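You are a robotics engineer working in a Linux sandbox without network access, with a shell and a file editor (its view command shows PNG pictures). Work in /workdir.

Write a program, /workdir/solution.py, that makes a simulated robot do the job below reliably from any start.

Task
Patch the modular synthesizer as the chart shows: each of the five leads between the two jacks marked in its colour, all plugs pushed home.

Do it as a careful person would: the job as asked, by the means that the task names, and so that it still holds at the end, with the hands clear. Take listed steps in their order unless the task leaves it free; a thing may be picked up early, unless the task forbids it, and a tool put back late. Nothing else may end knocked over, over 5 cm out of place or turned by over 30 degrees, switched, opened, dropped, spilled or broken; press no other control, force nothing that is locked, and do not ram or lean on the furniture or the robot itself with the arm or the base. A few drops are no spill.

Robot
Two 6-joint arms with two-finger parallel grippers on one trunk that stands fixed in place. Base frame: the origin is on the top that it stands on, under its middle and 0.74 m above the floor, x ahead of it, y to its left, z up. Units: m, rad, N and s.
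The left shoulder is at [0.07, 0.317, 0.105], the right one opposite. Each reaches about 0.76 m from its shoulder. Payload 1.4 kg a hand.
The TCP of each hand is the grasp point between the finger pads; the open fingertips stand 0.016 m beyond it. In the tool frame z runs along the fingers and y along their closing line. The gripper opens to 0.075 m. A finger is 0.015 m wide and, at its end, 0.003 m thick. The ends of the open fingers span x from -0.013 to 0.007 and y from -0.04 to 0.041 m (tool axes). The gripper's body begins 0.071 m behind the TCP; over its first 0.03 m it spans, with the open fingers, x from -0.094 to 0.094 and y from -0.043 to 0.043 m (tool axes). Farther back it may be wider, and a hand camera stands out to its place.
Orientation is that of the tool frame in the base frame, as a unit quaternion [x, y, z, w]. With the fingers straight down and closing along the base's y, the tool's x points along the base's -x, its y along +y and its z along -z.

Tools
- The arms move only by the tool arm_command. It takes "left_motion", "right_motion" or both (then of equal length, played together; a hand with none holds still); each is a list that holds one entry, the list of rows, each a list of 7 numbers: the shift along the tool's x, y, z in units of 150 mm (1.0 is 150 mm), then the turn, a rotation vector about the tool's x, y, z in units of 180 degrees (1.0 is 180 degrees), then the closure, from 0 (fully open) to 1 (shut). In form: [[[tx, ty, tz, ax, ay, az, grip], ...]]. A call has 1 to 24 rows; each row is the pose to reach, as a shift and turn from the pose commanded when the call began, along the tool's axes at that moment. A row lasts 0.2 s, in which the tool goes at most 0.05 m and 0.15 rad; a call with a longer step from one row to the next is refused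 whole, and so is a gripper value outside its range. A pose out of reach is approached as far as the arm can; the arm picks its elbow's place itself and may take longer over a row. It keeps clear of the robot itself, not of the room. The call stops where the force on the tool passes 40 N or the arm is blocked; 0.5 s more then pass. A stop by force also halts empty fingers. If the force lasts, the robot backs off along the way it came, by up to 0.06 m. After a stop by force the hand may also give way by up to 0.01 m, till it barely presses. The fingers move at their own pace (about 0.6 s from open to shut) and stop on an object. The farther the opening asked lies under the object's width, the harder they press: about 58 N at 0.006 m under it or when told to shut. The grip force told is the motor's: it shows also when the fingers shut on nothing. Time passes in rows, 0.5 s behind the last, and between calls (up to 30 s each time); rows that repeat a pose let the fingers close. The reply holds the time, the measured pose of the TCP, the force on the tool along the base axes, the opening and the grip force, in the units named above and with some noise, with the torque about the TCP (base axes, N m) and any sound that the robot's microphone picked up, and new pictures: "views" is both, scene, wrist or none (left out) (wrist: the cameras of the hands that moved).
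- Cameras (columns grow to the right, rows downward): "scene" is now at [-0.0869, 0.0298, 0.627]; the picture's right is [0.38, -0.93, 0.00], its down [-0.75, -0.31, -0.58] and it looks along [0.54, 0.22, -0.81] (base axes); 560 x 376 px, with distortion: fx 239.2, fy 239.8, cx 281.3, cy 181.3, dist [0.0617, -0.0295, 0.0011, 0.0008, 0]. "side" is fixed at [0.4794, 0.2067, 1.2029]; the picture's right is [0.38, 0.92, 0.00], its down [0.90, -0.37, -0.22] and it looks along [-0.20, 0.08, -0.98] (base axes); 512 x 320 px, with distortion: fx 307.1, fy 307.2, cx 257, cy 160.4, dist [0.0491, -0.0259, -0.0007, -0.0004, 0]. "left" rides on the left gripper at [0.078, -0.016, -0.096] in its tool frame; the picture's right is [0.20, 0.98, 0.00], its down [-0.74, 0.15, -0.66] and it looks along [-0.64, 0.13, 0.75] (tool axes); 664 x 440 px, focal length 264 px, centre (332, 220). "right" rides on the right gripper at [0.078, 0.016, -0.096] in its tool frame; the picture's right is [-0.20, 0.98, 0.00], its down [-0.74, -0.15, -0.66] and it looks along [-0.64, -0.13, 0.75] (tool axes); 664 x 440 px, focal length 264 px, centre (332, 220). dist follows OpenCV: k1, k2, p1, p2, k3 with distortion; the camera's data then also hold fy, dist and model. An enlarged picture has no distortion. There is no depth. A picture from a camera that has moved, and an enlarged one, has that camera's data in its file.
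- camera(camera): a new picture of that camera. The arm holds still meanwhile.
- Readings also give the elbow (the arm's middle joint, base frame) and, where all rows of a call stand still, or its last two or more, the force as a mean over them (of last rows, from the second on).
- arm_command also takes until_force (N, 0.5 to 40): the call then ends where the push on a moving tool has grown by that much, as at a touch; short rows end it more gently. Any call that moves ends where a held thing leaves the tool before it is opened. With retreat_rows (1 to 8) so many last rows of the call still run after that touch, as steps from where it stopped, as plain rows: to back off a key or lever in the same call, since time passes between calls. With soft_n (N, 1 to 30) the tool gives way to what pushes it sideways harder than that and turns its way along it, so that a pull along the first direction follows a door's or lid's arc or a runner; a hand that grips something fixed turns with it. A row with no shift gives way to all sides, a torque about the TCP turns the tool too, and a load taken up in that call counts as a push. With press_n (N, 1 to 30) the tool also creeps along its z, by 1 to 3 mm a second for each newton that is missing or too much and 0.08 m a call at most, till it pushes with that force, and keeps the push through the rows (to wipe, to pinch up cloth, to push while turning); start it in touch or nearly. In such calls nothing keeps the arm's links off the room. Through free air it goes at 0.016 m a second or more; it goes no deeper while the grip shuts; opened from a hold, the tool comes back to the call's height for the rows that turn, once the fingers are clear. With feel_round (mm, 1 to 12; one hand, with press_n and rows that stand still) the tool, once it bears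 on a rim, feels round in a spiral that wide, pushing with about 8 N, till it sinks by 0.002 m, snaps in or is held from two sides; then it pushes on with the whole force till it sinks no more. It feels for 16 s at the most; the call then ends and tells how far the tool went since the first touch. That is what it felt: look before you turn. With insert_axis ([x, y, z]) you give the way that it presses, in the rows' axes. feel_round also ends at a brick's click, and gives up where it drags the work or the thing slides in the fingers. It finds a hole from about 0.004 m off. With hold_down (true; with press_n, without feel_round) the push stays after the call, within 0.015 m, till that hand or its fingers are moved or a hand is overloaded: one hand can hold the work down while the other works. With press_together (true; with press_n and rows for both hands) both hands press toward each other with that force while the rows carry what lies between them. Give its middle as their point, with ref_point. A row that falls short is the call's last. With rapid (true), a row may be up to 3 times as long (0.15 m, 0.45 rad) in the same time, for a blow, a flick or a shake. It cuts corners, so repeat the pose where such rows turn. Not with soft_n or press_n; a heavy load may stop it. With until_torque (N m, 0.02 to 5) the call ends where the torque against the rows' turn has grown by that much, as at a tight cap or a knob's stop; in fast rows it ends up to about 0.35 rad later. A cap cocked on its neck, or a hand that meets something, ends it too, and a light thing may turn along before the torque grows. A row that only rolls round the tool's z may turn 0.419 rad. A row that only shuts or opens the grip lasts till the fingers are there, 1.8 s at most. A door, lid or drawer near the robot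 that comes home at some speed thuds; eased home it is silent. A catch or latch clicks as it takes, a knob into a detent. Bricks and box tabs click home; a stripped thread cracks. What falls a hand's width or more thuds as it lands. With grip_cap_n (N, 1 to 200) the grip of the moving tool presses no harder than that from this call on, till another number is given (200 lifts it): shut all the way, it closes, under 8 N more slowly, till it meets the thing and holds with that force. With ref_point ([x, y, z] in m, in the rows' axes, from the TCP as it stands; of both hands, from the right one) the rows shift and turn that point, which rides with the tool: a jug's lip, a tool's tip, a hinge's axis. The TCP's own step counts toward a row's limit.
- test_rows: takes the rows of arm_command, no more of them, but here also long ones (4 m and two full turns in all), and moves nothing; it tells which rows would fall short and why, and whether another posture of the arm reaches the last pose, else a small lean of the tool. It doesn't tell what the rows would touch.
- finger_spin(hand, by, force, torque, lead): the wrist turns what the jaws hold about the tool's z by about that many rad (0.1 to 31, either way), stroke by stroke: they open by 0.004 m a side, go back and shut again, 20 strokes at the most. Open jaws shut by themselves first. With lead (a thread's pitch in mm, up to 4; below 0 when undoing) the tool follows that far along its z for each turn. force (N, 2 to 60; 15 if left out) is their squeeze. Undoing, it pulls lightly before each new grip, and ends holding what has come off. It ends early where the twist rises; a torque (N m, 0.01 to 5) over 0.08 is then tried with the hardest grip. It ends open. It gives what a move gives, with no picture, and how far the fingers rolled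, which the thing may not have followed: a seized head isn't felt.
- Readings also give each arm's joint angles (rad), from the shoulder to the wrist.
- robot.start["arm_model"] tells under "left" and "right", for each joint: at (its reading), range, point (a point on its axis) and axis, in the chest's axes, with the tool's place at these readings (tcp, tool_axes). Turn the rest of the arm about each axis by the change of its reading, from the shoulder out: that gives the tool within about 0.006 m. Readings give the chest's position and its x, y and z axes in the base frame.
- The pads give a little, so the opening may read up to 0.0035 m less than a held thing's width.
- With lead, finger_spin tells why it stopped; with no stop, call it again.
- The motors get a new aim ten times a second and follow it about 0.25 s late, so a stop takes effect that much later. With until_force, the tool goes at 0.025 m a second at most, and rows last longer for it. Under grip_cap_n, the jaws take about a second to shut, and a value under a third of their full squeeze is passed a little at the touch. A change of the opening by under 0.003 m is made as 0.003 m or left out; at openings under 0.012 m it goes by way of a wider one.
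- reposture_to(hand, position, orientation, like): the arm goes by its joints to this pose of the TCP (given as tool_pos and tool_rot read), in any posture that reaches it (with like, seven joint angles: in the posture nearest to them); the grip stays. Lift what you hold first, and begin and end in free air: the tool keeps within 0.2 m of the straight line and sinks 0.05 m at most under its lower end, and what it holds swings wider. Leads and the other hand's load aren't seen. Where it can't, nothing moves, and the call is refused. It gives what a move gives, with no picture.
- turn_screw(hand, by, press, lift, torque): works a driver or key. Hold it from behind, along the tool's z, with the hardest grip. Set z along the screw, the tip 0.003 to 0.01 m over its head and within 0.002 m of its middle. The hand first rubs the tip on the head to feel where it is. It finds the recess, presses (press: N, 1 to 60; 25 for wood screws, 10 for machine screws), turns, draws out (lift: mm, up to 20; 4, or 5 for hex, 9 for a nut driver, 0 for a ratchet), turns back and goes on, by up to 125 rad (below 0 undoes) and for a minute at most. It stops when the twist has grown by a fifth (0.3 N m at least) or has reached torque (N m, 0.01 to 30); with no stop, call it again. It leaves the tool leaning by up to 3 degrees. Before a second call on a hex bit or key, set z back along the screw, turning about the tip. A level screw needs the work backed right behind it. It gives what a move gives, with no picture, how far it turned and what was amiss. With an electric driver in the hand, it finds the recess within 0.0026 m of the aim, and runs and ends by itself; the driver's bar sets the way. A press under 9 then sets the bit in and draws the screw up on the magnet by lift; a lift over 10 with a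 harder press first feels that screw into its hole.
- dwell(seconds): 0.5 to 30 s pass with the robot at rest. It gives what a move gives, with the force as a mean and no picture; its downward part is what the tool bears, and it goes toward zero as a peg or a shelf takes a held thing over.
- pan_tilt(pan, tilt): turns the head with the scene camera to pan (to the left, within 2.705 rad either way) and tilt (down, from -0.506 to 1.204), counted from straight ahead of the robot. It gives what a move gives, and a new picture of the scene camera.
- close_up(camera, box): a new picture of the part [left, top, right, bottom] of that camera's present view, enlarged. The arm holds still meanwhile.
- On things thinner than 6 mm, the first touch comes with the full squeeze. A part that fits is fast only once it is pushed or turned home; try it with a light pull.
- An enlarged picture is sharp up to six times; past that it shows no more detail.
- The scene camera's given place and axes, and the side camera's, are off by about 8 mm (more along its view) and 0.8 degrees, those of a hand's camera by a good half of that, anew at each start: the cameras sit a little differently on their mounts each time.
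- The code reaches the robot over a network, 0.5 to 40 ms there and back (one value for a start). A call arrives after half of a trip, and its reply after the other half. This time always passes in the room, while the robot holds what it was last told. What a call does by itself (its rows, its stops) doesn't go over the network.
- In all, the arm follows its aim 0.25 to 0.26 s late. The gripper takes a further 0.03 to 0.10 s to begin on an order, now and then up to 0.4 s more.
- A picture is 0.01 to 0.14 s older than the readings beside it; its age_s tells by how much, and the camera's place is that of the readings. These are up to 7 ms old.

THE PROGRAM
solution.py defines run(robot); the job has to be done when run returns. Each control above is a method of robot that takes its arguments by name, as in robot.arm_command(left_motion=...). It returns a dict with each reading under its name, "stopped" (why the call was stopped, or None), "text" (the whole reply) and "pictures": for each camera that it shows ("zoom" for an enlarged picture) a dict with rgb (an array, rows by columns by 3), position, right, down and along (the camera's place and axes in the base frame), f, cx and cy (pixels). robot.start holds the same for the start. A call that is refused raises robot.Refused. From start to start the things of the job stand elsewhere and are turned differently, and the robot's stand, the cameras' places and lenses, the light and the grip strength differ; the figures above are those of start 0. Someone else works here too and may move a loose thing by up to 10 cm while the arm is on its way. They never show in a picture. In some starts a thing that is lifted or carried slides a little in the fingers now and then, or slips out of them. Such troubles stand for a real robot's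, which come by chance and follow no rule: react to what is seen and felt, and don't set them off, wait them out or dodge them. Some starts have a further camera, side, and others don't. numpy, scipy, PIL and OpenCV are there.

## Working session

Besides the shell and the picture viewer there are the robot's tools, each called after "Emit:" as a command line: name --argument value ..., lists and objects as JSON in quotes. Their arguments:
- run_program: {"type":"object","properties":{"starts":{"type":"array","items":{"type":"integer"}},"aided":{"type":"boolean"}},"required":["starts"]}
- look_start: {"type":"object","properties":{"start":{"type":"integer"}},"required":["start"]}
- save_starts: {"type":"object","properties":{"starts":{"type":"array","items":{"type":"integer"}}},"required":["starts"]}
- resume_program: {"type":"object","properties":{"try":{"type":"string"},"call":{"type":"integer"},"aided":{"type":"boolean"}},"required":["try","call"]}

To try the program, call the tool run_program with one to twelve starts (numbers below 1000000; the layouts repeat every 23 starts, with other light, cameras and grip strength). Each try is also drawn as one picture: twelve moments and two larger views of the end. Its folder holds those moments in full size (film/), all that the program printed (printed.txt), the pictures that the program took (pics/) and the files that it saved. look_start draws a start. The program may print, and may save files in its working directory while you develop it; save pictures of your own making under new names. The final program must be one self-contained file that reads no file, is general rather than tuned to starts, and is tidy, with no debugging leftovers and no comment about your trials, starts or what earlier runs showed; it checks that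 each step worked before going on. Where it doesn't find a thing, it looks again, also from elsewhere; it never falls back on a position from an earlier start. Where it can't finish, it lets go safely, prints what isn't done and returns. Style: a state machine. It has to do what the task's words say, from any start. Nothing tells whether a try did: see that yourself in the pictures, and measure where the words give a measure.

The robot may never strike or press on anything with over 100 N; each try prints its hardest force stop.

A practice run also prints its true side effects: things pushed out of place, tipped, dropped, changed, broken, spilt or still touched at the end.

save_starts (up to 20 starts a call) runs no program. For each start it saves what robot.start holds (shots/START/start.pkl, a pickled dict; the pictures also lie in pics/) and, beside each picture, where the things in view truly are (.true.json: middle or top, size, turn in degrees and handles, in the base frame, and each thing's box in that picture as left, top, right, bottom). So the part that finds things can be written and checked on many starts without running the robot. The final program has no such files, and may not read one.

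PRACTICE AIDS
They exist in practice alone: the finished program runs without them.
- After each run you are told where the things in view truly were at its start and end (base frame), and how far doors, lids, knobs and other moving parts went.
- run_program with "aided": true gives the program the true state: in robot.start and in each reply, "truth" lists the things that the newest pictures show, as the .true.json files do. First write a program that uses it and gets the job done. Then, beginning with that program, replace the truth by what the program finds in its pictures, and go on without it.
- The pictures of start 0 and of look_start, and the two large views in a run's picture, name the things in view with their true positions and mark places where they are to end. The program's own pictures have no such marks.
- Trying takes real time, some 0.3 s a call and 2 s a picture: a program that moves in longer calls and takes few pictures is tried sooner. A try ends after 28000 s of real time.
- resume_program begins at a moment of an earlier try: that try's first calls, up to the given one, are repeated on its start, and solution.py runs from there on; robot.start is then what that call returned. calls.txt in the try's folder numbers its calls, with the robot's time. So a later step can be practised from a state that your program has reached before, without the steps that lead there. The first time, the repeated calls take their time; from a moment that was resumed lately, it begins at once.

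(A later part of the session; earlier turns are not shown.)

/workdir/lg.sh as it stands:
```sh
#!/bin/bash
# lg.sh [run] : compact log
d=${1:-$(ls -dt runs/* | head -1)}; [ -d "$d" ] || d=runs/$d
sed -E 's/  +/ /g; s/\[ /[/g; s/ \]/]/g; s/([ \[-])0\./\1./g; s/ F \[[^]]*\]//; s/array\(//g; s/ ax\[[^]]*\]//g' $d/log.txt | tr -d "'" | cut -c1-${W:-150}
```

```bash
cd /workdir; cat src/h_job.py
```

```text
# ------------------------------------------------------------------ the job

ORDER = ["yellow", "purple", "green", "blue", "red"]
HOME_RISE, SNAG_LAG, STUCK_LAG, CLEAR_HEIGHT = 0.0017, 0.012, 0.013, 0.21
MOST_STEPS, MOST_HITCHES, MOST_SETBACKS = 1500, 12, 40
# Places round the synthesizer to look at, in the panel's frame.
SPOTS = [(0.14, 0.34), (0.06, 0.23), (0.06, -0.23), (0.12, -0.40), (0.2, 0.48), (-0.1, 0.28), (-0.1, -0.28)]
# Ways out from under a cord: a move towards the camera's side (m), a lean that way and a turn (degrees).
SHEDS = [(0.10, 25, 0), (-0.10, -35, 0), (0.03, 10, 70), (0.03, 10, -70), (-0.06, -35, 50), (-0.06, -35, -50)]


def post(arm, direction, reach, height, tilt):
    """A pose with the hand stretched out from its arm's foot, tipped outwards by `tilt` degrees."""
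    return Pose(arm.kin.base + reach * heading(direction) + UP * height, hand_rot(direction + np.pi, -np.radians(tilt)))


def plumb_line(arm, heights):
    """The poses within reach at these heights over the arm's aim."""
    return [pose for pose in (arm.kin.eased(arm.aim.shifted(UP * height)) for height in heights) if pose]


class Job:
    """The state machine. Each state is a method that returns the next state, or None at the end."""

    def __init__(self, robot):
        self.robot, self.head = robot, Head(robot)
        self.left, self.right = Arm(robot, "left"), Arm(robot, "right")
        self.room = Room([self.left, self.right])
        self.rest = {self.left: post(self.left, 1.52, 0.36, 0.18, 17), self.right: post(self.right, -0.26, 0.22, 0.22, 20)}
        self.marked, self.whereabouts, self.home = {}, {}, set()
        self.hitches, self.tries, self.setbacks, self.snags = Counter(), Counter(), 0, 0
        self.clutter, self.eyes = np.zeros((0, 3)), []
        self.arm, self.to_insert, self.pinch_at = self.left, False, PINCH_AT
        self.colour = self.jack = self.plug = self.grip = self.held = self.cord = None
        self.panel = self.head_panel = self.stance = None
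        self.depth, self.stretch = 0.0, 1.0
        self.sighted, self.in_doubt, self.inspected = False, False, True

    # -- helpers

    def attempt(self, step, most):
        """Count a try at a step for the present plug."""
        self.tries[step] += 1
        if self.tries[step] > most:
            raise Hitch(f"too many tries to {step}")

    def holding(self):
        thinnest = 0.0100 if self.pinch_at == PINCH_AT else 0.0006
        return self.arm.jaws == 0 and thinnest < self.arm.opening < 0.0165

    def seated_ends(self):
        return [jack for jack in self.marked[self.colour] if jack in self.room.seated]

    def cord_in_front(self):
        """Whether the cord has to lie on the camera's side; behind the fingers, one that runs sideways jams the swing."""
        return bool(self.seated_ends() or self.tries["jammed"])

    def proceed(self, arm, path):
        """Follow a path in stretches, the shortest among the cords; back off where something holds the hand back."""
        laden = self.held is not None and arm is self.arm
        path, k = [arm.aim] + path, 1
        while k < len(path):
            free = takewhile(lambda pose: not self.room.may_hook(arm, pose), path[k - 1:k + (3 if laden else 8)])
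            end = k + max(len(list(free)) - 1, 1)
            arm.follow(path[k:end], step=0.045, turn=0.145)
            if np.linalg.norm(arm.pose.p - arm.aim.p) > SNAG_LAG:
                arm.follow(path[max(k - 3, 0):end][::-1], step=0.045, turn=0.145)
                if np.linalg.norm(arm.pose.p - arm.aim.p) > SNAG_LAG:
                    arm.settle()
                raise Snag(arm)
            if laden:
                self.cord = self.cord.moved(arm.aim)
            k = end

    def travel(self, arm, goal):
        laden = self.held is not None and arm is self.arm
        path = goal and self.room.route(arm, goal, *((self.held, self.cord) if laden else ()))[0]
        if not path:
            raise Hitch("no way there")
        self.proceed(arm, path)
        if np.linalg.norm(arm.pose.p - goal.p) > 0.025:
            raise Hitch("the arm did not get there")

    def make_way(self, arm):
        """Take the other arm out of this one's way."""
        if arm is self.left and np.linalg.norm(self.right.aim.p - self.rest[self.right].p) > 0.03:
            self.travel(self.right, self.rest[self.right])
        if arm is self.right and (self.left.aim.p[1] < 0.25 or self.left.aim.p[2] < 0.15):
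            self.travel(self.left, post(self.left, 0.3, 0.24, 0.27, 30))

    def go_to_rest(self):
        for arm in (self.right, self.left):
            self.travel(arm, self.rest[arm])

    def touch_down(self, arm, distance):
        """Go along the fingers till their tips bear, about `distance` ahead."""
        ahead = arm.pose.R[:, 2]
        arm.shift(ahead * (distance + 0.004), step=0.008)
        for _ in range(4):
            if arm.lag(ahead) > 0.0045:
                break
            arm.shift(ahead * 0.003)
        preload = 0.0025 + (WORK_OPENING / 2 - BARREL_RADIUS) * abs(arm.pose.R[2, 1])
        arm.shift(ahead * (preload - arm.lag(ahead)))

    def lean_on(self, arm, push, lag, most):
        """Creep along `push` till the hand trails its command by `lag`; tells how far that was."""
        gone = 0.0
        while arm.lag(push) < lag and gone < most:
            step = float(np.clip(lag + 0.001 - arm.lag(push), 0.003, 0.007))
            arm.shift(push * step, step=0.005)
            gone += step
        return gone

    def swing(self, pivot, wanted):
        """Push the lightly held plug through its swing, as far as it goes with ease."""
        arm, beyond = self.left, 0.002
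        arm.go(pivot.pose(0, beyond), step=0.008)
        if pivot.slant > 1.05:
            beyond += self.lean_on(arm, pivot.push, 0.007, 0.02) - 0.003
        for shares in ((0.1, 0.2, 0.3), (0.4, 0.5), (0.6, 0.7), (0.8, 0.9), (1.0,)):
            if arm.lag(pivot.push) > STUCK_LAG:
                return
            arm.follow([pivot.pose(share, beyond) for share in shares], step=0.007, turn=0.06)
        for _ in range(3):
            self.held = plug_in_hand(self.colour, wanted + 0.1 * pivot.sign, pivot.pinch, pivot.length)
            self.measure_held()
            short = pivot.sign * (pitch_in_hand(self.held) - wanted)
            if short < 0.06 or arm.lag(pivot.push) > STUCK_LAG + 0.004 * (short < 0.3):
                return
            arm.shift(pivot.push * min(short * pivot.length, 0.012), step=0.005)

    def push(self, rest, sunk, force):
        """Push the held plug down its jack, `sunk` below the command `rest`; tells how far below that it is then."""
        arm, down, point = self.left, -self.panel.R[:, 2], self.held.middle
        arm.go(arm.kin.loaded(rest.shifted(down * sunk), point, force * down), step=0.004, turn=0.04)
        return (arm.pose.out(point) - rest.out(point)) @ down - UNREAD_FLEX * arm.lag(down, point)

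    def measure_held(self):
        """See how the plug sits in the hand. `stretch` corrects its distance from the camera, where one picture tells least."""
        arm = self.left
        if not self.holding():
            raise Hitch("the plug has left the fingers")
        view = arm.look(arm.pose.out(self.held.point(0.040)), 3.6)
        view.pose = arm.mount
        held = held_plug(view, self.held)
        if held.score < 0.4:
            raise Hitch("no plug seen in the hand")
        self.held = Plug(self.colour, held.middle + (self.stretch - 1) * (held.tip - arm.mount.p), held.axis, held.score)

    def measure_panel(self, reach=0.0):
        """Find the panel in the left hand's picture; `reach` is how far it may be from where it was seen last."""
        view, jacks = self.left.look(), self.room.free_jacks()
        guess = search_panel(view, self.panel, jacks, reach, 0.15) if reach else self.panel
        panel, seen = fit_panel(view, guess, jacks, 0.1 if reach else 0.02)
        if seen:
            self.panel = panel
        elif reach:
            raise Hitch("the jacks are not seen")
        return view

    def tip_over_jack(self):
        return self.panel.into(self.left.pose.out(self.held.tip)) - jack_place(self.jack)

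    def has_entered(self):
        """Look whether the held plug's tip is down in its jack, and note it if so."""
        self.measure_panel()
        *aside, height = self.tip_over_jack()
        if height < -0.0055 and np.hypot(*aside) < 0.008:
            self.room.seated[self.jack], self.depth = self.colour, -height
        return self.jack in self.room.seated

    def choose_grip(self, plugs, present=None):
        """Choose a plug, a hand and a grip, to put it in or else to move it; tells whether there is any."""
        best, detour = (np.inf,), 1.0 + self.tries["move the plug"]
        ways = [(self.left, 3.0 * self.cord_in_front(), PINCH_AT, 0.0)]
        ways += [(arm, None, at, detour + 1.2 * (at == CORD_AT)) for at in (PINCH_AT, CORD_AT) for arm in self.room.arms]
        for (arm, forwards, at, extra), plug in product(ways, plugs):
            cost = extra + 2 * (1 - plug.score) + 0.3 * (present is not None and (arm, at) != (self.arm, self.pinch_at))
            cost += 0.4 * self.tries[arm.side, at]
            effort, grip = best_grip(self.room, arm, plug.point(at), plug.axis, forwards,
                                     present if arm is self.arm else None, best[0] - cost)
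            if grip:
                best = (cost + effort, plug, arm, forwards is not None, at, grip)
        if len(best) > 1:
            self.plug, self.arm, self.to_insert, self.pinch_at, self.grip = best[1:]
            self.whereabouts[self.colour] = self.plug.middle
        return len(best) > 1

    def views(self):
        """Pictures of the table, first of where the present lead is likely to be, each with the area that it shows."""
        room, likely = self.room, self.whereabouts.get(self.colour)
        right_side = room.panel.out([0.06, -0.33, -PANEL_Z])
        if likely is None or room.panel.into(likely)[1] < -CASE_Y:
            self.make_way(self.left)
            yield self.head.look(right_side, 0.26), right_side, 0.32
        spots = [room.panel.out([x, y, -PANEL_Z]) for x, y in SPOTS]
        if likely is not None:
            spots = [likely, likely] + sorted(spots, key=lambda spot: np.linalg.norm(spot - likely))
        for spot in spots:
            arm = self.left if self.left.kin.radius(spot) < self.right.kin.radius(spot) + 0.1 else self.right
            self.make_way(arm)
            pose = lookout(room, arm, spot, self.eyes)
            if pose:
                self.travel(arm, pose)
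                self.eyes.append(pose.out(arm.mount.p))
                yield arm.look(spot, 1.1), spot, 0.2
        self.go_to_rest()
        for centre, radius in ((room.panel.p, 0.2), (right_side, 0.3)):
            yield self.head.look(centre, radius), centre, radius + 0.05

    # -- states

    def survey(self):
        """Find the synthesizer and read the chart; if that fails, with the left arm elsewhere and in a wider view."""
        self.go_to_rest()
        for aside, radius in ((0.0, 0.26), (0.0, 0.36), (0.13, 0.3), (-0.13, 0.3)):
            view, guess = self.head.look([0.28, 0.26 + aside, 0.09], radius), Pose([0.21, 0.26 + aside, PANEL_Z], np.eye(3))
            panel, seen = fit_panel(view, search_panel(view, guess, JACKS, 0.13, 0.25), JACKS, 0.01)
            reading = read_chart(view, panel) if len(seen) >= 13 else None
            if reading:
                lift = UP * (PANEL_Z - panel.p[2])
                self.head_panel, self.room.panel = panel, Pose(panel.p + lift, exp_rot(UP * bearing(panel.R[:, 0])))
                self.room.chart, self.marked = reading[0].shifted(lift), reading[1]
                return self.choose_lead
            self.travel(self.left, post(self.left, 1.75, 0.42, 0.14, 20))
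        return self.finish

    def choose_lead(self):
        if not self.marked:
            return self.survey
        self.tries.clear()
        leads = [colour for colour in ORDER
                 if self.hitches[colour] < MOST_HITCHES and not self.home.issuperset(self.marked[colour])]
        if self.in_doubt or not leads and not self.inspected:
            return self.inspect
        if not leads:
            return self.finish
        self.colour, self.inspected = min(leads, key=lambda colour: self.hitches[colour] // 5), False
        self.jack = next((jack for jack in self.seated_ends() if jack not in self.home), None)
        return self.revisit if self.jack else self.search

    def search(self):
        self.attempt("find the plug", 6)
        for view, centre, half in self.views():
            if self.choose_grip(self.room.loose_plugs(view, self.colour, centre, half)[:2]):
                self.clutter = self.room.clutter(view, self.colour)
                return self.approach
        self.hitches[self.colour] += 2
        raise Hitch("no plug found that can be taken")

    def approach(self):
        """Come down over the plug, looking again at each stage."""
        self.attempt("reach the plug", 10)
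        arm = self.arm
        self.make_way(arm)
        arm.jaws = WORK_OPENING
        self.travel(arm, hover_pose(arm, self.grip))
        for zoom, half, within in ((1.5, 0.09, 0.13), (2.0, 0.04, 0.02)):
            before, place = self.grip, self.plug.middle
            plugs = self.room.loose_plugs(arm.look(place, zoom), self.colour, place, half, self.plug)
            found = self.choose_grip([plug for plug in plugs if np.linalg.norm(plug.middle - place) < within][:2], before.R)
            if not found or self.arm is not arm or turn_between(before.R, self.grip.R) > 0.6 \
                    or np.linalg.norm(before.p - self.grip.p) > 0.06:
                arm.go(hover_pose(arm, before))
                return self.approach if found else self.search
            arm.go(backed(self.grip, LOW))
        arm.go(arm.corrected(backed(self.grip, LOW)))
        return self.take

    def take(self):
        arm, self.snags = self.arm, 0
        if afloat(self.room, self.plug.point(self.pinch_at)):
            arm.shift(LOW * arm.pose.R[:, 2], step=0.008)
        else:
            self.touch_down(arm, LOW)
        arm.set_jaws(0.0, hold=2, grip_cap_n=200)
        if not self.holding():
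            self.tries[arm.side, self.pinch_at] += 1
            arm.set_jaws(WORK_OPENING)
            arm.follow([backed(self.grip, LOW), hover_pose(arm, self.grip)])
            return self.approach
        self.held = plug_in_hand(self.colour, pitch_in_hand(self.plug.moved(self.grip.inverse())), PINCH, self.pinch_at)
        seated = self.seated_ends()
        end = self.room.jack_point(seated[0], PLUG_LENGTH - SHAFT_LENGTH) if seated else self.plug.point(0.15)
        self.cord = Cord(arm.kin, arm.aim, end, bool(seated), wrap(bearing(-self.plug.axis) - bearing(end - arm.aim.p)))
        self.proceed(arm, [backed(self.grip, LOW), hover_pose(arm, self.grip)])
        if not self.holding():
< truncated lines 291-298 >
...ont())
        if drop is None:
            raise Hitch("no place to lay the plug")
        plug = self.held.moved(drop)
        self.travel(arm, hover_pose(arm, drop))
        self.whereabouts[self.colour] = plug.middle
        arm.follow([backed(drop, LOW), drop], step=0.012)
        arm.set_jaws(WORK_OPENING)
        self.held = None
        arm.follow([backed(drop, LOW), hover_pose(arm, drop)])
        if self.in_doubt:
            return self.lift_clear
        self.make_way(self.left)
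        plug = Plug(self.colour, plug.middle * [1, 1, 0] + UP * BARREL_RADIUS, heading(bearing(plug.axis)), 1.0)
        return self.approach if self.choose_grip([plug]) else self.search

    def choose_jack(self):
        """The first plug of a lead goes where it leaves the second one near the case, with cord to spare."""
        side = np.sign(self.room.panel.into(self.plug.middle)[1])
        free = [jack for jack in self.marked[self.colour] if jack not in self.room.seated]
        self.jack = min(free, key=lambda jack: abs(CASE_Y - side * jack_place(jack)[1] - 0.11))
        self.measure_held()
        return self.turn_plug

    def turn_plug(self):
        """Swing the plug in the fingers, against a side of the case, till it points along them."""
        arm, room, swings = self.left, self.room, self.tries["turn the plug"]
        wanted = np.radians(np.interp(arm.kin.radius(room.jack_point(self.jack)), [0.10, 0.15], [-2, 7]))
        if -0.25 < pitch_in_hand(self.held) < 0.5:
            ideal = plug_in_hand(self.colour, wanted, pinch_on(self.held), np.linalg.norm(self.held.tip - pinch_on(self.held)))
            (least, _), (cost, self.stance) = (best_stance(room, arm, held, self.cord, self.jack) for held in (ideal, self.held))
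            if cost < least + 0.3 * max(swings, 1):
                return self.carry
        if swings > self.tries["jammed"] and pitch_in_hand(self.held) > 0.4:
            self.tries["jammed"] = swings
            return self.lay_down
        self.attempt("turn the plug", 5)
        pivot = best_pivot(room, arm, self.held, self.cord, wanted)
        if pivot is None:
            raise Hitch("no room to turn the plug")
        self.travel(arm, pivot.pose(0, -0.022))
        arm.set_jaws(0.0, grip_cap_n=2)
        self.swing(pivot, wanted)
        arm.set_jaws(0.0, hold=1, grip_cap_n=200)
        arm.shift(-pivot.push * (arm.lag(pivot.push) + 0.025), step=0.015)
        self.held = plug_in_hand(self.colour, wanted + 0.1 * pivot.sign, pivot.pinch, pivot.length)
        self.measure_held()
        return self.turn_plug

    def carry(self):
        arm, room = self.left, self.room
        self.panel, height = room.panel, 0.06 if room.seated else 0.035
        self.travel(arm, arm.kin.eased(upright_pose(room.panel, self.held, self.stance, self.jack, height), 0.03))
        arm.go(entry_pose(arm, room.panel, self.held, self.stance, self.jack, 0.02)[0], step=0.015)
        return self.take_aim

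    def take_aim(self):
        """Over the jack, see where the plug sits in the hand and where the panel lies under it."""
        self.attempt("meet the jack", 5)
        pitch = pitch_in_hand(self.held)
        self.measure_held()
        if abs(pitch_in_hand(self.held) - pitch) > 0.14:
            self.proceed(self.left, plumb_line(self.left, (0.02, 0.04)))
            return self.turn_plug
        self.measure_panel(0.025)
        return self.align

    def align(self):
        """Bring the tip just over the jack, by the hand's camera."""
        arm, arm.snapped = self.left, False
        for height in (0.012, 0.008) + (0.0055,) * 5:
            arm.go(arm.corrected(entry_pose(arm, self.panel, self.held, self.stance, self.jack, height)[0]))
            touching = arm.lag(-UP) > 0.007
            if height < 0.006 or touching:
                self.measure_panel()
                miss = np.hypot(*self.tip_over_jack()[:2])
                if miss < 0.0008 or touching:
                    break
        return self.enter if miss < 0.0025 else self.back_off

    def enter(self):
        """Feed the tip into the jack, as far as it goes with a light push."""
        arm, down = self.left, -self.panel.R[:, 2]
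        arm.go(arm.corrected(entry_pose(arm, self.panel, self.held, self.stance, self.jack, -ENTRY_DEPTH)[0]), step=0.003)
        rest = arm.aim.shifted(-down * arm.lag(down, self.held.middle))
        if self.tip_over_jack()[2] < -0.003:
            self.push(rest, self.push(rest, 0.002, ENTRY_FORCE), 1.0)
        else:
            arm.go(rest, step=0.004)
        if self.has_entered():
            return self.check
        height, eye = self.tip_over_jack()[2], self.panel.into(arm.pose.out(arm.mount.p))[2]
        if abs(height) < 0.0055 and self.held.score > 0.8:
            self.stretch = float(np.clip(self.stretch * eye / (eye - height), 0.98, 1.02))
        return self.feel

    def feel(self):
        """Let the tip, which bears on the jack's rim, feel round for the hole."""
        arm = self.left
        with suppress(Hitch):
            arm.go(arm.aim, hold=2, press_n=ENTRY_FORCE, feel_round=4 + self.tries["meet the jack"],
                   insert_axis=[float(v) for v in -self.panel.R[:, 2] @ arm.aim.R])
        arm.settle()
        return self.check if self.has_entered() else self.back_off

    def back_off(self):
        """Lift the tip off the panel for a new try; if it does not come up, it is in the jack after all."""
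        arm, start = self.left, self.left.pose
        arm.go(start.shifted(0.006 * self.panel.R[:, 2]), step=0.004)
        if arm.lag(UP) > 0.0045 and np.hypot(*self.tip_over_jack()[:2]) < 0.005:
            arm.go(start)
            self.room.seated[self.jack], self.depth = self.colour, 0.009
            return self.check
        arm.follow([start.shifted(0.012 * self.panel.R[:, 2]),
                    entry_pose(arm, self.panel, self.held, self.stance, self.jack, 0.02)[0]], step=0.008)
        return self.take_aim

    def revisit(self):
        """Come down over a plug that stands in its jack but is not home."""
        arm, room = self.left, self.room
        self.arm, self.pinch_at, self.panel, self.depth, arm.snapped = arm, PINCH_AT, room.panel, ENTRY_DEPTH, False
        facings = arm.kin.outward(room.jack_point(self.jack)) + np.radians(np.arange(75, 286, 15))
        holds = press_holds(room, arm, room.panel, plug_in_hand(self.colour, 0.0), facings, self.jack)
        if not holds:
            raise Hitch("the jack is out of reach")
        _, hold, R = cheapest(holds)
        self.make_way(arm)
        arm.jaws = REGRIP_OPENING
        self.travel(arm, arm.kin.eased(upright_pose(room.panel, hold, R, self.jack, 0.06), 0.03))
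        arm.go(entry_pose(arm, room.panel, hold, R, self.jack, 0.03)[0], step=0.015)
        self.measure_panel(0.025)
        arm.go(arm.corrected(entry_pose(arm, self.panel, hold, R, self.jack, 0.0)[0]), step=0.008)
        self.held = hold
        return self.check

    def check(self):
        """Open the fingers, so that the plug stands free in its jack, and see whether it is home."""
        arm = self.left
        arm.set_jaws(REGRIP_OPENING + 0.002)
        plug = standing_plug(self.measure_panel(), self.colour, self.panel, self.jack)
        self.sighted = plug.score > 0.4
        if self.sighted:
            self.depth = min(SHAFT_LENGTH - plug.rise, SHAFT_LENGTH)
        if arm.snapped and not (self.sighted and plug.rise > 2 * HOME_RISE) \
                or self.sighted and plug.rise < HOME_RISE and self.tries["press the plug home"]:
            return self.withdraw
        return self.regrip

    def regrip(self):
        """Take the standing plug anew, so that the fingers do not jam it in the jack."""
        arm, room = self.left, self.room
        self.attempt("press the plug home", 5)
        facings = bearing(arm.pose.R[:, 0]) + np.radians(np.arange(-24, 25, 8))
        holds = [(cost + turn_between(R, arm.pose.R), hold, R)
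                 for cost, hold, R in press_holds(room, arm, self.panel, self.held, facings, self.jack)]
        if not holds:
            raise Hitch("no room to press the plug")
        holds.sort(key=lambda option: option[0])
        for _, hold, R in holds[:12] + holds[:1]:
            if arm.reaches([pressing_pose(arm, self.panel, hold, R, self.jack, SHAFT_LENGTH, FULL_FORCE)]):
                break
        self.held = hold
        target = upright_pose(self.panel, hold, R, self.jack, -self.depth)
        arm.go(arm.corrected(target), step=0.006, turn=0.06)
        arm.go(arm.corrected(target))
        arm.set_jaws(0.0, hold=2)
        if self.holding():
            return self.press
        if self.depth == SHAFT_LENGTH and not self.sighted:
            del room.seated[self.jack]
            raise Hitch("the plug has left the jack")
        self.depth = SHAFT_LENGTH
        return self.check

    def press(self):
        """Push straight down the jack, harder and harder, till the plug snaps home."""
        arm, arm.snapped = self.left, False
        rest, sunk, force, most = arm.aim, 0.0, ENTRY_FORCE, min(FULL_FORCE + 3 * self.tries["press the plug home"], 38)
        for _ in range(14):
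            before, done = sunk, arm.snapped
            sunk = self.push(rest, sunk + 0.002, force)
            if done or force >= most and sunk - before < 0.001 or self.depth + sunk > SHAFT_LENGTH + 0.008:
                break
            force = max(force, 18.0) if arm.snapped else min(force + 5.0 * (sunk - before < 0.003), most)
        self.depth = min(self.depth + self.push(rest, sunk, 2.0), SHAFT_LENGTH)
        return self.check

    def withdraw(self):
        """Note the plug as home, and where the panel lies as the left arm reckons it."""
        room, level = self.room, least_rot(self.panel.R[:, 2], UP)
        place = self.left.pose.p + level @ (self.panel.p - self.left.pose.p)
        shift = (place - room.panel.p) * [1, 1, 0] / (1 + len(room.seated)) * 1.5
        room.panel, room.chart = room.panel.shifted(shift), room.chart.shifted(shift)
        self.home.add(self.jack)
        self.held, self.setbacks, self.eyes = None, 0, []
        side = np.sign(room.panel.into(self.whereabouts.get(self.colour, room.panel.p))[1])
        self.whereabouts[self.colour] = room.panel.out([0.07, side * (CASE_Y + 0.07), -PANEL_Z])
        return self.lift_clear

    def lift_clear(self):
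        """Raise the empty hand over the cords."""
        self.proceed(self.arm, plumb_line(self.arm, np.arange(0.02, CLEAR_HEIGHT + 0.01 - self.arm.aim.p[2], 0.02)))
        return self.choose_lead

    def shed(self):
        """Slip the hand out from under a cord that lies over it: sink, tip and move aside."""
        arm = self.arm
        ahead, lean, turn = SHEDS[self.snags % len(SHEDS)]
        self.snags += 1
        start, facing = arm.kin.eased(arm.aim, 0.0) or arm.pose, bearing(arm.aim.R[:, 0])
        for share in (1.0, 0.7, 0.4):
            place = (start.p + share * ahead * heading(facing)) * [1, 1, 0] + 0.145 * UP
            goal = arm.kin.eased(Pose(place, hand_rot(facing + share * np.radians(turn), share * np.radians(lean))))
            if goal and self.room.clearance(arm, goal, arm.jaws) > 0.005:
                self.proceed(arm, arm.kin.sweep([start, goal]))
                break
        return self.lift_clear

    def recover(self):
        """After a hitch: lay a held plug on the table or, failing that, on what is below it; open the fingers."""
        arm = self.arm
        if self.held is not None and self.holding() and self.jack not in self.room.seated:
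            self.tries["recover"] += 1
            if self.tries["recover"] == 1:
                self.tries["move the plug"] = 0
                arm.set_jaws(0.0, grip_cap_n=200)
                self.proceed(arm, plumb_line(arm, (0.015, 0.03)))
                return self.lay_down
            if self.tries["recover"] == 2:
                self.proceed(arm, list(takewhile(lambda pose: self.room.clearance(arm, pose, 0.014, self.held) > 0.002,
                                                 plumb_line(arm, -np.arange(0.01, 0.3, 0.01)))))
        if self.held is not None:
            self.whereabouts[self.colour], self.held = arm.pose.p * [1, 1, 0], None
        arm.set_jaws(WORK_OPENING, grip_cap_n=200)
        return self.lift_clear

    def inspect(self):
        """With the arms out of the way, see whether the synthesizer has moved and how the plugs sit."""
        room = self.room
        self.go_to_rest()
        self.in_doubt, self.inspected = False, True
        view = self.head.look(room.panel.p + 0.02 * UP, 0.18)
        panel, rings = fit_panel(view, search_panel(view, self.head_panel, room.free_jacks(), 0.1, 0.2), JACKS, 0.01)
        if len(rings.keys() & room.free_jacks()) < 0.6 * len(room.free_jacks()):
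            return self.choose_lead
        shift, turn = (panel.p - self.head_panel.p) * [1, 1, 0], bearing(self.head_panel.R.T @ panel.R[:, 0])
        if np.linalg.norm(shift) > 0.007 or abs(turn) > 0.04:
            self.head_panel, room.panel = panel, Pose(room.panel.p + shift, exp_rot(UP * turn) @ room.panel.R)
        for colour, jack in ((colour, jack) for colour in ORDER for jack in self.marked[colour]):
            plug, bare = standing_plug(view, colour, panel, jack), rings.get(jack, 0) > 0.85
            if bare and plug.score < 0.4:
                room.seated.pop(jack, None)
                self.home.discard(jack)
            elif plug.score > 0.6 and not bare:
                room.seated[jack] = colour
                if plug.rise > 2 * HOME_RISE:
                    self.home.discard(jack)
        return self.choose_lead

    def finish(self):
        self.go_to_rest()
        return None

    def after(self, trouble):
        """The state that follows a hitch."""
        self.setbacks, self.in_doubt = self.setbacks + 1, bool(self.marked)
        if self.setbacks > MOST_SETBACKS and self.held is None:
            return None
        if isinstance(trouble, Snag) and self.held is None:
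            self.arm = trouble.args[0]
            if self.room.seated and self.arm is self.left:
                return self.shed
        self.hitches[self.colour] += 1
        return self.recover

    def report(self):
        if not self.marked:
            print("Not done: the synthesizer or its chart was not found, so no lead is patched.")
        for colour, jacks in self.marked.items():
            missing = sum(jack not in self.home for jack in jacks)
            if missing:
                print(f"Not done: {missing} of the {colour} lead's two plugs not home.")


def run(robot):
    job = Job(robot)
    state, steps = job.survey, 0
    while state is not None:
        steps += 1
        if steps == MOST_STEPS:
            job.hitches.update(dict.fromkeys(ORDER, MOST_HITCHES))
        try:
            state = state()
        except (Hitch, robot.Refused) as trouble:
            state = job.after(trouble)
    job.report()
```

```bash
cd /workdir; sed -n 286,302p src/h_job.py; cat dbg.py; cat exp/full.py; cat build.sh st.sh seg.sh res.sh
```

```text
        seated = self.seated_ends()
        end = self.room.jack_point(seated[0], PLUG_LENGTH - SHAFT_LENGTH) if seated else self.plug.point(0.15)
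        self.cord = Cord(arm.kin, arm.aim, end, bool(seated), wrap(bearing(-self.plug.axis) - bearing(end - arm.aim.p)))
        self.proceed(arm, [backed(self.grip, LOW), hover_pose(arm, self.grip)])
        if not self.holding():
            raise Hitch("the plug has left the fingers")
        return self.choose_jack if self.to_insert else self.lay_down

    def lay_down(self):
        """Put the held plug on the table, where the left hand can take it afresh."""
        self.attempt("move the plug", 4)
        arm = self.arm
        drop = best_drop(self.room, arm, self.held, self.cord, self.clutter, self.cord_in_front())
        if drop is None:
            raise Hitch("no place to lay the plug")
        plug = self.held.moved(drop)
        self.travel(arm, hover_pose(arm, drop))


np.set_printoptions(precision=4,suppress=True,linewidth=220)
_LOG=open('log.txt','w')
def log(*a):
    print(*a,file=_LOG); _LOG.flush()
def things(r,name): return [t for t in r.get('truth',[]) if t['name']==name]
def extra(a): return [l.replace('hand out of reach, approached as far as the arm can','OOR')[:130] for l in a.reply['text'].split('\n') if not l.startswith(('left_','right_','chest','head ','time','stops so far')) and 'joints allow' not in l]
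def say(a,tag=''):
    log('   ',a.side[0],tag,'t%.1f'%a.reply['time'],'p',a.pose.p.round(3),'z',a.pose.R[:,2].round(2),'f%d'%np.degrees(bearing(a.pose.R[:,0])),'err',np.round((a.pose.p-a.aim.p)*1e3,1),'F',np.array(a.reply[a.side+'_contact_force']),'o',a.opening,a.reply[a.side+'_grip_force'],*extra(a))
def true_panel(c,yaw):
    R=exp_rot(UP*np.radians(yaw+90)); return Pose(np.array([c[0],c[1],PANEL_Z])+R@[-0.028,0,0],R)
def ps(p): return None if p is None else '%s %s ax%s dir%d pitch%d s%.2f'%(p.colour,p.middle.round(4),p.axis.round(2),np.degrees(bearing(p.axis)),np.degrees(pitch_in_hand(p)),p.score)
_N=[0]; _LIMIT=[2000]
class Spy:
    def __init__(s,r): s.r=r; s.start=r.start; s.Refused=r.Refused; s.time=0
    def __getattr__(s,n):
        def f(**k):
            if _N[0]>_LIMIT[0]: raise SystemError('call budget')
            rep=getattr(s.r,n)(**k); _N[0]+=1; s.time=rep.get('time',s.time)
            for c,p in (rep.get('pictures') or {}).items():
                log('      pic call',_N[0],n,k.get('camera',''),*[(t['name'][0],t['centre'],t['tilt']) for t in rep.get('truth',[]) if 'plug' in t['name'] and t['name'].startswith(str(_JOB[0].colour if _JOB else ''))])
            return rep
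        return f
_JOB=[]
def _wrap(owner,name,show):
    f=owner[name] if isinstance(owner,dict) else getattr(owner,name)
    def g(*a,**k):
        r=f(*a,**k); show(r,*a,**k); return r
    g.__name__=name
    if isinstance(owner,dict): owner[name]=g
    else: setattr(owner,name,g)
_wrap(Arm,'follow',lambda r,a,*x,**k: say(a,'T' if k.get('turn')==0.145 else ''))
_wrap(Room,'loose_plugs',lambda r,*a,**k: log('      loose',[ps(p) for p in r]))
_wrap(Room,'route',lambda r,*a,**k: log('      route',r[0] and len(r[0]),'gap %.3f'%r[1],'top %.2f'%max(p.p[2] for p in r[0] or [a[2]])))
_wrap(globals(),'held_plug',lambda r,*a,**k: log('      held',ps(r),'tip',r.tip))
_wrap(globals(),'fit_panel',lambda r,*a,**k: log('      panel',r[0].p,np.degrees(log_rot(r[0].R)).round(1),len(r[1]),*([{k:round(float(v),2) for k,v in r[1].items()}] if len(a[2])==15 and a[3]==0.01 and _JOB[0].room.seated else [])))
_wrap(globals(),'best_drop',lambda r,*a,**k: log('      drop',r and ps(a[2].moved(r))))
_wrap(globals(),'best_pivot',lambda r,*a,**k: log('      pivot',r and (r.spot.round(3),'push',int(np.degrees(bearing(r.push))),'slant',int(np.degrees(r.slant)),np.degrees(r.leans).round(),'L%.3f'%r.length,'strain %.3f w%d'%(a[3].moved(r.pose(0,-0.022)).strain(a[2]),np.degrees(a[3].moved(r.pose(0,-0.022)).winding)))))
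_wrap(globals(),'best_stance',lambda r,*a,**k: log('      stance',a[4],'r%.3f'%a[1].kin.radius(a[0].jack_point(a[4])),'pitch%d'%np.degrees(pitch_in_hand(a[2])),'%.2f'%r[0],r[1] is not None and int(np.degrees(bearing(r[1][:,0])))))
_wrap(globals(),'standing_plug',lambda r,*a,**k: log('      standing',a[3],'rise %.4f s%.2f'%(r.rise,r.score)))
_wrap(Job,'tip_over_jack',lambda r,j: log('      tip',(r*1e3).round(1),'tilt',np.degrees((j.left.pose.R@j.held.axis)@j.panel.R)[:2].round(1),'k%.3f'%j.stretch))
_wrap(Arm,'settle',lambda r,a: log('      settle'))
_wrap(globals(),'lookout',lambda r,*a: log('      lookout',a[2].round(2),r and r.p.round(2)))
_wrap(Arm,'reaches',lambda r,*a: r or log('      unreachable'))
_wrap(Job,'choose_grip',lambda r,j,*a,**k: log('      grip',r and (j.arm.side,j.to_insert,j.pinch_at,ps(j.plug),j.grip.R[:,2].round(2),int(np.degrees(bearing(j.grip.R[:,0]))))))
import pickle,io,base64,zlib,types
class _P(pickle.Pickler):
    def persistent_id(s,o):
        if isinstance(o,Spy): return 'robot'
        if isinstance(o,type) and globals().get(o.__name__) is o and o.__name__ in _OWN: return o.__name__
        if isinstance(o,np.ndarray) and o.size>50000: return 'big'
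_OWN=('Job','Arm','Head','Room','Pose','View','Plug','Kinematics','Cord')
def snapshot(job,name):
    b=io.BytesIO(); _P(b).dump((job,name,_N[0])); open('state_%d_%s.pkl'%(_N[0],name),'wb').write(b.getvalue())
def restore(robot,blob):
    spy=Spy(robot); spy.time=robot.start.get('time',0)
    class U(pickle.Unpickler):
        def persistent_load(s,i): return spy if i=='robot' else None if i=='big' else globals()[i]
    job,name,_N[0]=U(io.BytesIO(zlib.decompress(base64.b64decode(blob)))).load(); _JOB[:]=[job]
    return job,getattr(job,name)
def drive(job,state,until=None,hook=None,calls=1500):
    _JOB[:]=[job]; _LIMIT[0]=_N[0]+calls
    while state:
        snapshot(job,state.__name__)
        log('==',state.__name__,job.colour,'call',_N[0],'t%.0f'%job.robot.time)
        name=state.__name__
        try: state=state()
        except (Hitch,job.robot.Refused) as e:
            t='SNAG' if isinstance(e,Snag) else str(e).replace('stopped in ','').replace('(left hand)','')
            log('HITCH',t); state=job.after(e)
        if hook: hook(job,name)
        if until and until(job,name): break
    print('seated',len(job.room.seated),'home',len(job.home),'hitches',sum(job.hitches.values()))
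def peek(job,name):
    if name=='lift_clear':
        job.head.look(job.room.panel.out([0.03,0,0.04]),0.24)
def jac(kin,q):
    p=kin.tool(q); J=np.zeros((6,6))
    for i in range(6):
        d=kin.tool(q+1e-5*np.eye(6)[i]); J[:,i]=np.r_[d.p-p.p,log_rot(d.R@p.R.T)]/1e-5
    return J
def jlog(a):
    q=np.array(a.reply[a.side+'_joint angles'])[[0,1,3,4,5,6]]; qm=a.kin.joints(a.pose); qc=a.kin.joints(a.aim)
    tau=jac(a.kin,qm).T@np.r_[a.force,a.reply[a.side+'_moment']]
    log('      J dq',((qc-qm)*1e3).round(1),'tau',tau.round(2),'M',a.reply[a.side+'_moment'],'qerr',((q-qm)*1e3).round(0))
def run(robot):
    job=Job(Spy(robot)); drive(job,job.survey,hook=peek,until=lambda j,n: sum(j.hitches.values())>=10 or j.setbacks>10,calls=2200)
#!/bin/bash
# build.sh [exp]  -> solution.py
cd /workdir
if [ -n "$1" ]; then cat src/*.py dbg.py exp/$1.py > solution.py; else cat src/*.py > solution.py; fi
python3 -m py_compile solution.py
#!/bin/bash
# st.sh RUN : one-line story of states
./lg.sh $1 | awk '/^==/{ if($2=="choose_lead"){printf "\n[%s] ",$5} else if($2=="search"||$2=="revisit"){printf "%s:%s ",$2,$3} else if($2!="choose_jack"&&$2!="withdraw"&&$2!="check"&&$2!="take"){printf "%s%s ",substr($2,1,4),($2=="turn_plug"||$2=="take_aim"||$2=="lay_down")?$5:""} } /^HITCH/{printf "<<%s>> ",substr($0,7,28)}'; echo
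#!/bin/bash
# seg.sh RUN FROM TO : log between state headers with these call numbers
./lg.sh $1 | awk -v a=$2 -v b=$3 '/^==/{f=($5>=a&&$5<b)} f' | grep -v "${X:-route\|pic call}"
#!/bin/bash
# res.sh RUN CALL EXP : build solution.py that resumes from a snapshot (variable BLOB)
cd /workdir
cat src/*.py dbg.py > solution.py
python3 -c "
import glob,zlib,base64
f=sorted(glob.glob('runs/$1/state_$2_*.pkl'),key=lambda f:__import__('os').path.getmtime(f))[-1]; import sys; print(f,file=sys.stderr)
print('BLOB=%r'%base64.b64encode(zlib.compress(open(f,'rb').read())))" >> solution.py
cat exp/$3.py >> solution.py
python3 -m py_compile solution.py
```

Emit:
run_program --starts '[0,2,3,5]' --aided true

```text
start 0: the program ran to its end; ended at 1151 s after 1177 calls; force stops 0; side effects: none; picture: runs/027_start0/film.png
truly, at the start (base frame, m): red patch lead middle [0.25, 0.752, 0.003]; red patch plug middle [0.289, 0.633, 0.007], turned -169.0 degrees; red patch plug middle [0.249, 0.627, 0.007], turned -169.0 degrees; yellow patch lead middle [0.272, -0.258, 0.003]; yellow patch plug middle [0.257, -0.134, 0.007], turned 0.0 degrees; yellow patch plug middle [0.297, -0.136, 0.007], turned -1.0 degrees; green patch lead middle [0.371, 0.716, 0.003]; green patch plug middle [0.412, 0.597, 0.007], turned -168.0 degrees; green patch plug middle [0.373, 0.591, 0.007], turned -168.0 degrees; blue patch lead middle [0.383, -0.141, 0.003]; blue patch plug middle [0.339, -0.024, 0.007], turned 14.0 degrees; blue patch plug middle [0.378, -0.016, 0.007], turned 15.0 degrees; purple patch lead middle [0.5, -0.245, 0.003]; purple patch plug middle [0.421, -0.148, 0.007], turned -152.0 degrees; purple patch plug middle [0.455, -0.129, 0.007], turned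 29.0 degrees; modular synthesizer middle [0.23, 0.317, 0.04], turned -92.0 degrees
truly, at the end (base frame, m): red patch lead middle [0.217, 0.422, 0.185]; red patch plug middle [0.25, 0.378, 0.074], turned 89.0 degrees; red patch plug middle [0.165, 0.443, 0.074], turned -117.0 degrees; yellow patch lead middle [0.164, 0.386, 0.102]; yellow patch plug middle [0.204, 0.318, 0.074], turned -60.0 degrees; yellow patch plug middle [0.162, 0.381, 0.074], turned 164.0 degrees; green patch lead middle [0.268, 0.304, 0.098]; green patch plug middle [0.243, 0.192, 0.074], turned 91.0 degrees; green patch plug middle [0.206, 0.38, 0.074], turned 64.0 degrees; blue patch lead middle [0.229, 0.205, 0.19]; blue patch plug middle [0.245, 0.254, 0.074], turned -76.0 degrees; blue patch plug middle [0.199, 0.194, 0.074], turned 55.0 degrees; purple patch lead middle [0.135, 0.317, 0.09]; purple patch plug middle [0.16, 0.32, 0.074], turned -93.0 degrees; purple patch plug middle [0.157, 0.258, 0.074], turned 15.0 degrees; modular synthesizer middle [0.23, 0.317, 0.04], turned -92.0 degrees
seated 10 home 10 hitches 2

start 2: the program ran to its end; ended at 1602 s after 1565 calls; force stops 0; side effects: none; picture: runs/027_start2/film.png
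truly, at the start (base frame, m): red patch lead middle [0.288, 0.696, 0.003]; red patch plug middle [0.3, 0.571, 0.007], turned 178.0 degrees; red patch plug middle [0.26, 0.574, 0.007], turned 178.0 degrees; yellow patch lead middle [0.201, -0.286, 0.003]; yellow patch plug middle [0.252, -0.172, 0.007], turned -31.0 degrees; yellow patch plug middle [0.286, -0.194, 0.007], turned -32.0 degrees; green patch lead middle [0.481, 0.741, 0.003]; green patch plug middle [0.455, 0.617, 0.007], turned 152.0 degrees; green patch plug middle [0.421, 0.637, 0.007], turned 151.0 degrees; blue patch lead middle [0.34, -0.217, 0.003]; blue patch plug middle [0.324, -0.094, 0.007], turned 0.0 degrees; blue patch plug middle [0.364, -0.095, 0.007], turned 0.0 degrees; purple patch lead middle [0.469, -0.289, 0.003]; purple patch plug middle [0.416, -0.175, 0.007], turned 18.0 degrees; purple patch plug middle [0.455, -0.165, 0.007], turned 17.0 degrees; modular synthesizer middle [0.239, 0.204, 0.04], turned -91.0 degrees
truly, at the end (base frame, m): red patch lead middle [0.235, 0.333, 0.109]; red patch plug middle [0.258, 0.266, 0.074], turned 156.0 degrees; red patch plug middle [0.171, 0.329, 0.074], turned -170.0 degrees; yellow patch lead middle [0.172, 0.275, 0.1]; yellow patch plug middle [0.213, 0.205, 0.074], turned -99.0 degrees; yellow patch plug middle [0.17, 0.267, 0.074], turned 78.0 degrees; green patch lead middle [0.279, 0.192, 0.102]; green patch plug middle [0.255, 0.08, 0.074], turned 131.0 degrees; green patch plug middle [0.214, 0.267, 0.074], turned 52.0 degrees; blue patch lead middle [0.237, 0.117, 0.193]; blue patch plug middle [0.256, 0.142, 0.074], turned -91.0 degrees; blue patch plug middle [0.211, 0.081, 0.074], turned 47.0 degrees; purple patch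 lead middle [0.129, 0.16, 0.176]; purple patch plug middle [0.168, 0.143, 0.074], turned -95.0 degrees; purple patch plug middle [0.169, 0.205, 0.074], turned 171.0 degrees
seated 10 home 10 hitches 5

start 3: the program ran to its end; ended at 1175 s after 1215 calls; force stops 1, the hardest at 40 N; side effects: none; picture: runs/027_start3/film.png
truly, at the start (base frame, m): red patch lead middle [0.313, 0.777, 0.003]; red patch plug middle [0.297, 0.653, 0.007], turned 165.0 degrees; red patch plug middle [0.259, 0.664, 0.007], turned 166.0 degrees; yellow patch lead middle [0.342, -0.123, 0.009]; yellow patch plug middle [0.36, -0.037, 0.007], turned 22.0 degrees; yellow patch plug middle [0.397, -0.023, 0.007], turned 22.0 degrees; green patch lead middle [0.476, 0.693, 0.003]; green patch plug middle [0.459, 0.57, 0.007], turned 164.0 degrees; green patch plug middle [0.42, 0.581, 0.007], turned 165.0 degrees; blue patch lead middle [0.317, -0.282, 0.003]; blue patch plug middle [0.285, -0.162, 0.007], turned 96.0 degrees; blue patch plug middle [0.325, -0.157, 0.007], turned 8.0 degrees; purple patch lead middle [0.401, -0.285, 0.003]; purple patch plug middle [0.363, -0.166, 0.007], turned 4.0 degrees; purple patch plug middle [0.403, -0.16, 0.007], turned 11.0 degrees; modular synthesizer middle [0.249, 0.208, 0.04], turned -88.0 degrees
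truly, at the end (base frame, m): red patch lead middle [0.214, 0.305, 0.191]; red patch plug middle [0.176, 0.33, 0.074], turned -53.0 degrees; red patch plug middle [0.265, 0.27, 0.074], turned 98.0 degrees; yellow patch lead middle [0.233, 0.23, 0.103]; yellow patch plug middle [0.223, 0.207, 0.074], turned -72.0 degrees; yellow patch plug middle [0.177, 0.268, 0.074], turned -159.0 degrees; green patch lead middle [0.289, 0.197, 0.094]; green patch plug middle [0.27, 0.084, 0.074], turned 135.0 degrees; green patch plug middle [0.221, 0.269, 0.074], turned 62.0 degrees; blue patch lead middle [0.229, 0.147, 0.117]; blue patch plug middle [0.226, 0.083, 0.074], turned -112.0 degrees; blue patch plug middle [0.268, 0.146, 0.074], turned -88.0 degrees; purple patch lead middle [0.13, 0.166, 0.165]; purple patch plug middle [0.18, 0.144, 0.074], turned -87.0 degrees; purple patch plug middle [0.179, 0.206, 0.074], turned 139.0 degrees
seated 10 home 10 hitches 2

start 5: the program ran to its end; ended at 1369 s after 1410 calls; force stops 9, the hardest at 43 N; side effects: ms blue lead b is still touched; ms blue lead is still touched; ms purple lead is still touched; picture: runs/027_start5/film.png
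truly, at the start (base frame, m): red patch lead middle [0.276, 0.742, 0.003]; red patch plug middle [0.299, 0.619, 0.007], turned -177.0 degrees; red patch plug middle [0.259, 0.618, 0.007], turned -177.0 degrees; yellow patch lead middle [0.291, -0.264, 0.003]; yellow patch plug middle [0.238, -0.15, 0.007], turned 18.0 degrees; yellow patch plug middle [0.277, -0.14, 0.007], turned 17.0 degrees; green patch lead middle [0.446, 0.656, 0.003]; green patch plug middle [0.477, 0.535, 0.007], turned -173.0 degrees; green patch plug middle [0.437, 0.531, 0.007], turned -173.0 degrees; blue patch lead middle [0.361, -0.212, 0.003]; blue patch plug middle [0.323, -0.093, 0.007], turned 10.0 degrees; blue patch plug middle [0.362, -0.087, 0.007], turned 11.0 degrees; purple patch lead middle [0.445, -0.275, 0.003]; purple patch plug middle [0.406, -0.156, 0.007], turned 11.0 degrees; purple patch plug middle [0.445, -0.15, 0.007], turned 10.0 degrees; modular synthesizer middle [0.237, 0.293, 0.04], turned -92.0 degrees
truly, at the end (base frame, m): red patch lead middle [0.276, 0.742, 0.003]; red patch plug middle [0.299, 0.619, 0.007], turned -177.0 degrees; red patch plug middle [0.259, 0.618, 0.007], turned -177.0 degrees; yellow patch lead middle [0.158, 0.367, 0.102]; yellow patch plug middle [0.211, 0.294, 0.074], turned -80.0 degrees; yellow patch plug middle [0.17, 0.357, 0.074], turned 178.0 degrees; green patch lead middle [0.27, 0.278, 0.096]; green patch plug middle [0.25, 0.168, 0.079], turned 147.0 degrees; green patch plug middle [0.213, 0.356, 0.074], turned 51.0 degrees; blue patch lead middle [0.248, 0.149, 0.107]; blue patch plug middle [0.253, 0.23, 0.074], turned -50.0 degrees; blue patch plug middle [0.207, 0.169, 0.074], turned 18.0 degrees; purple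 patch lead middle [0.204, 0.211, 0.096]; purple patch plug middle [0.165, 0.233, 0.074], turned -83.0 degrees; purple patch plug middle [0.167, 0.295, 0.074], turned -164.0 degrees; modular synthesizer middle [0.237, 0.293, 0.04], turned -92.0 degrees
seated 8 home 6 hitches 10
```

```bash
cd /workdir; cp -r src src_027; for s in 0 2 3 5; do echo "--- $s"; ./st.sh 027_start$s; done
```

```text
--- 0
surv 
[4] search:yellow appr turn24 turn48 carr take56 alig ente regr pres lift 
[81] search:yellow appr turn96 <<row 1 : the held thing left >> reco lift 
[105] insp 
[113] search:yellow appr turn131 turn149 carr take159 alig ente regr pres lift 
[192] search:purple appr lay_205 appr appr turn242 turn261 turn270 turn284 carr take300 alig ente regr pres lift 
[329] search:purple appr <<no plug seen in the hand>> reco lay_351 lift 
[364] insp 
[397] search:purple appr turn444 turn465 carr take484 alig ente feel regr pres lift 
[525] search:green appr turn547 turn574 carr take589 alig ente regr pres lift 
[619] search:green appr turn653 turn674 carr take690 alig ente regr pres lift 
[728] search:blue appr turn744 turn777 carr take797 alig ente regr pres lift 
[829] search:blue appr turn861 turn885 carr take902 alig ente regr regr pres lift 
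[939] search:red appr turn980 turn1009 carr take1021 alig ente regr pres lift 
[1053] search:red appr turn1076 turn1106 carr take1127 alig ente feel regr pres lift 
[1163] insp 
[1175] fini 
--- 2
surv 
[6] search:yellow appr turn27 turn50 carr take56 alig ente regr pres lift 
[84] search:yellow appr turn99 turn117 carr take125 alig ente regr pres lift 
[164] search:purple appr lay_177 appr turn216 turn241 carr take254 alig ente regr pres lift 
[285] search:purple appr turn312 turn335 carr take346 alig ente regr pres lift 
[378] search:green appr turn409 turn440 carr take452 alig ente feel regr pres lift 
[482] search:green appr turn507 turn530 carr take554 alig ente regr pres lift 
[585] search:blue appr turn606 <<row 1 : the held thing left >> reco lift 
[615] insp 
[638] search:blue appr turn674 turn711 carr take725 alig ente feel regr pres lift 
[759] search:blue appr turn781 <<no plug seen in the hand>> reco lay_802 lift 
[819] insp 
[832] search:blue appr turn869 turn895 carr take913 alig ente regr pres lift 
[943] search:red <<SNAG>> shed lift 
[960] insp 
[976] search:red appr turn991 turn1018 carr take1033 alig ente feel back take1055 alig ente feel back take1069 alig ente feel back take1087 alig ente feel back take1101 alig ente feel back take1115 <<too many tries to meet the j>> reco lay_1118 lift 
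[1136] insp 
[1140] search:red appr turn1160 <<row 2 : the held thing left >> reco lift 
[1188] insp 
[1195] search:red appr turn1219 turn1237 lay_1237 appr turn1268 <<no plug seen in the hand>> reco lay_1289 lift 
[1302] insp 
[1306] search:red appr turn1320 turn1341 carr take1357 alig ente regr pres lift 
[1396] search:red appr lay_1421 appr turn1459 turn1495 carr take1511 alig ente regr pres lift 
[1549] insp 
[1563] fini 
--- 3
surv 
[5] search:yellow appr turn24 turn40 lay_40 appr turn61 turn74 carr take80 alig ente regr pres lift 
[114] search:yellow appr turn129 <<no plug seen in the hand>> reco lay_142 lift 
[150] insp 
[159] search:yellow appr turn179 <<row 2 : the force on the too>> reco lay_191 lift 
[205] insp 
[215] search:yellow appr turn233 turn252 carr take261 alig ente regr pres lift 
[292] search:purple appr lay_304 appr turn347 turn372 carr take385 alig ente regr pres lift 
[416] search:purple appr turn446 turn466 carr take477 alig ente regr pres lift 
[509] search:green appr turn559 turn586 carr take598 alig ente regr pres lift 
[629] search:green appr turn656 turn675 carr take698 alig ente regr pres lift 
[730] search:blue appr lay_747 appr turn804 turn833 carr take847 alig ente regr pres lift 
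[878] search:blue appr turn898 turn951 carr take979 alig ente regr pres lift 
[1008] search:red appr turn1034 turn1060 carr take1076 alig ente regr pres lift 
[1108] search:red appr turn1134 turn1152 carr take1168 alig ente regr pres lift 
[1199] insp 
[1213] fini 
--- 5
surv 
[4] search:yellow appr turn25 turn47 carr take54 alig ente regr pres lift 
[81] search:yellow appr turn96 turn114 carr take122 alig ente regr pres lift 
[153] search:purple appr lay_166 appr turn206 turn227 carr take243 alig ente regr pres lift 
[273] search:purple appr turn294 turn314 carr take331 alig ente regr pres lift 
[364] search:green appr turn394 turn417 carr take432 alig ente regr pres lift 
[463] search:green appr turn490 <<row 4 : the arm was blocked;>> reco lay_511 lift 
[534] insp 
[538] search:green appr turn564 turn587 carr take604 alig ente regr pres regr pres <<row 1 : the force on the too>> reco lift 
[650] insp 
[679] revisit:green regr pres <<row 2 : the force on the too>> reco lift 
[728] insp 
[757] revisit:green regr pres <<row 2 : the force on the too>> reco lift 
[807] insp 
[836] revisit:green regr pres <<row 2 : the force on the too>> reco lift 
[886] insp 
[916] search:blue appr <<SNAG>> shed lift 
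[938] insp 
[956] search:blue appr turn983 turn1013 carr take1032 alig ente regr pres lift 
[1061] search:blue appr search:blue appr turn1095 turn1122 carr take1139 alig ente regr pres regr pres regr pres <<row 2 : the force on the too>> reco lift 
[1202] insp <<SNAG>> shed lift 
[1228] insp 
[1237] revisit:blue regr pres <<row 3 : the force on the too>> reco lift 
[1269] insp 
[1279] revisit:blue regr pres <<row 1 : the force on the too>> reco lift 
[1313] insp 
[1322] revisit:blue regr regr pres <<row 3 : the force on the too>> reco lift 
[1360] insp 
[1379] revisit:blue regr regr pres <<row 3 : the force on the too>> 
```

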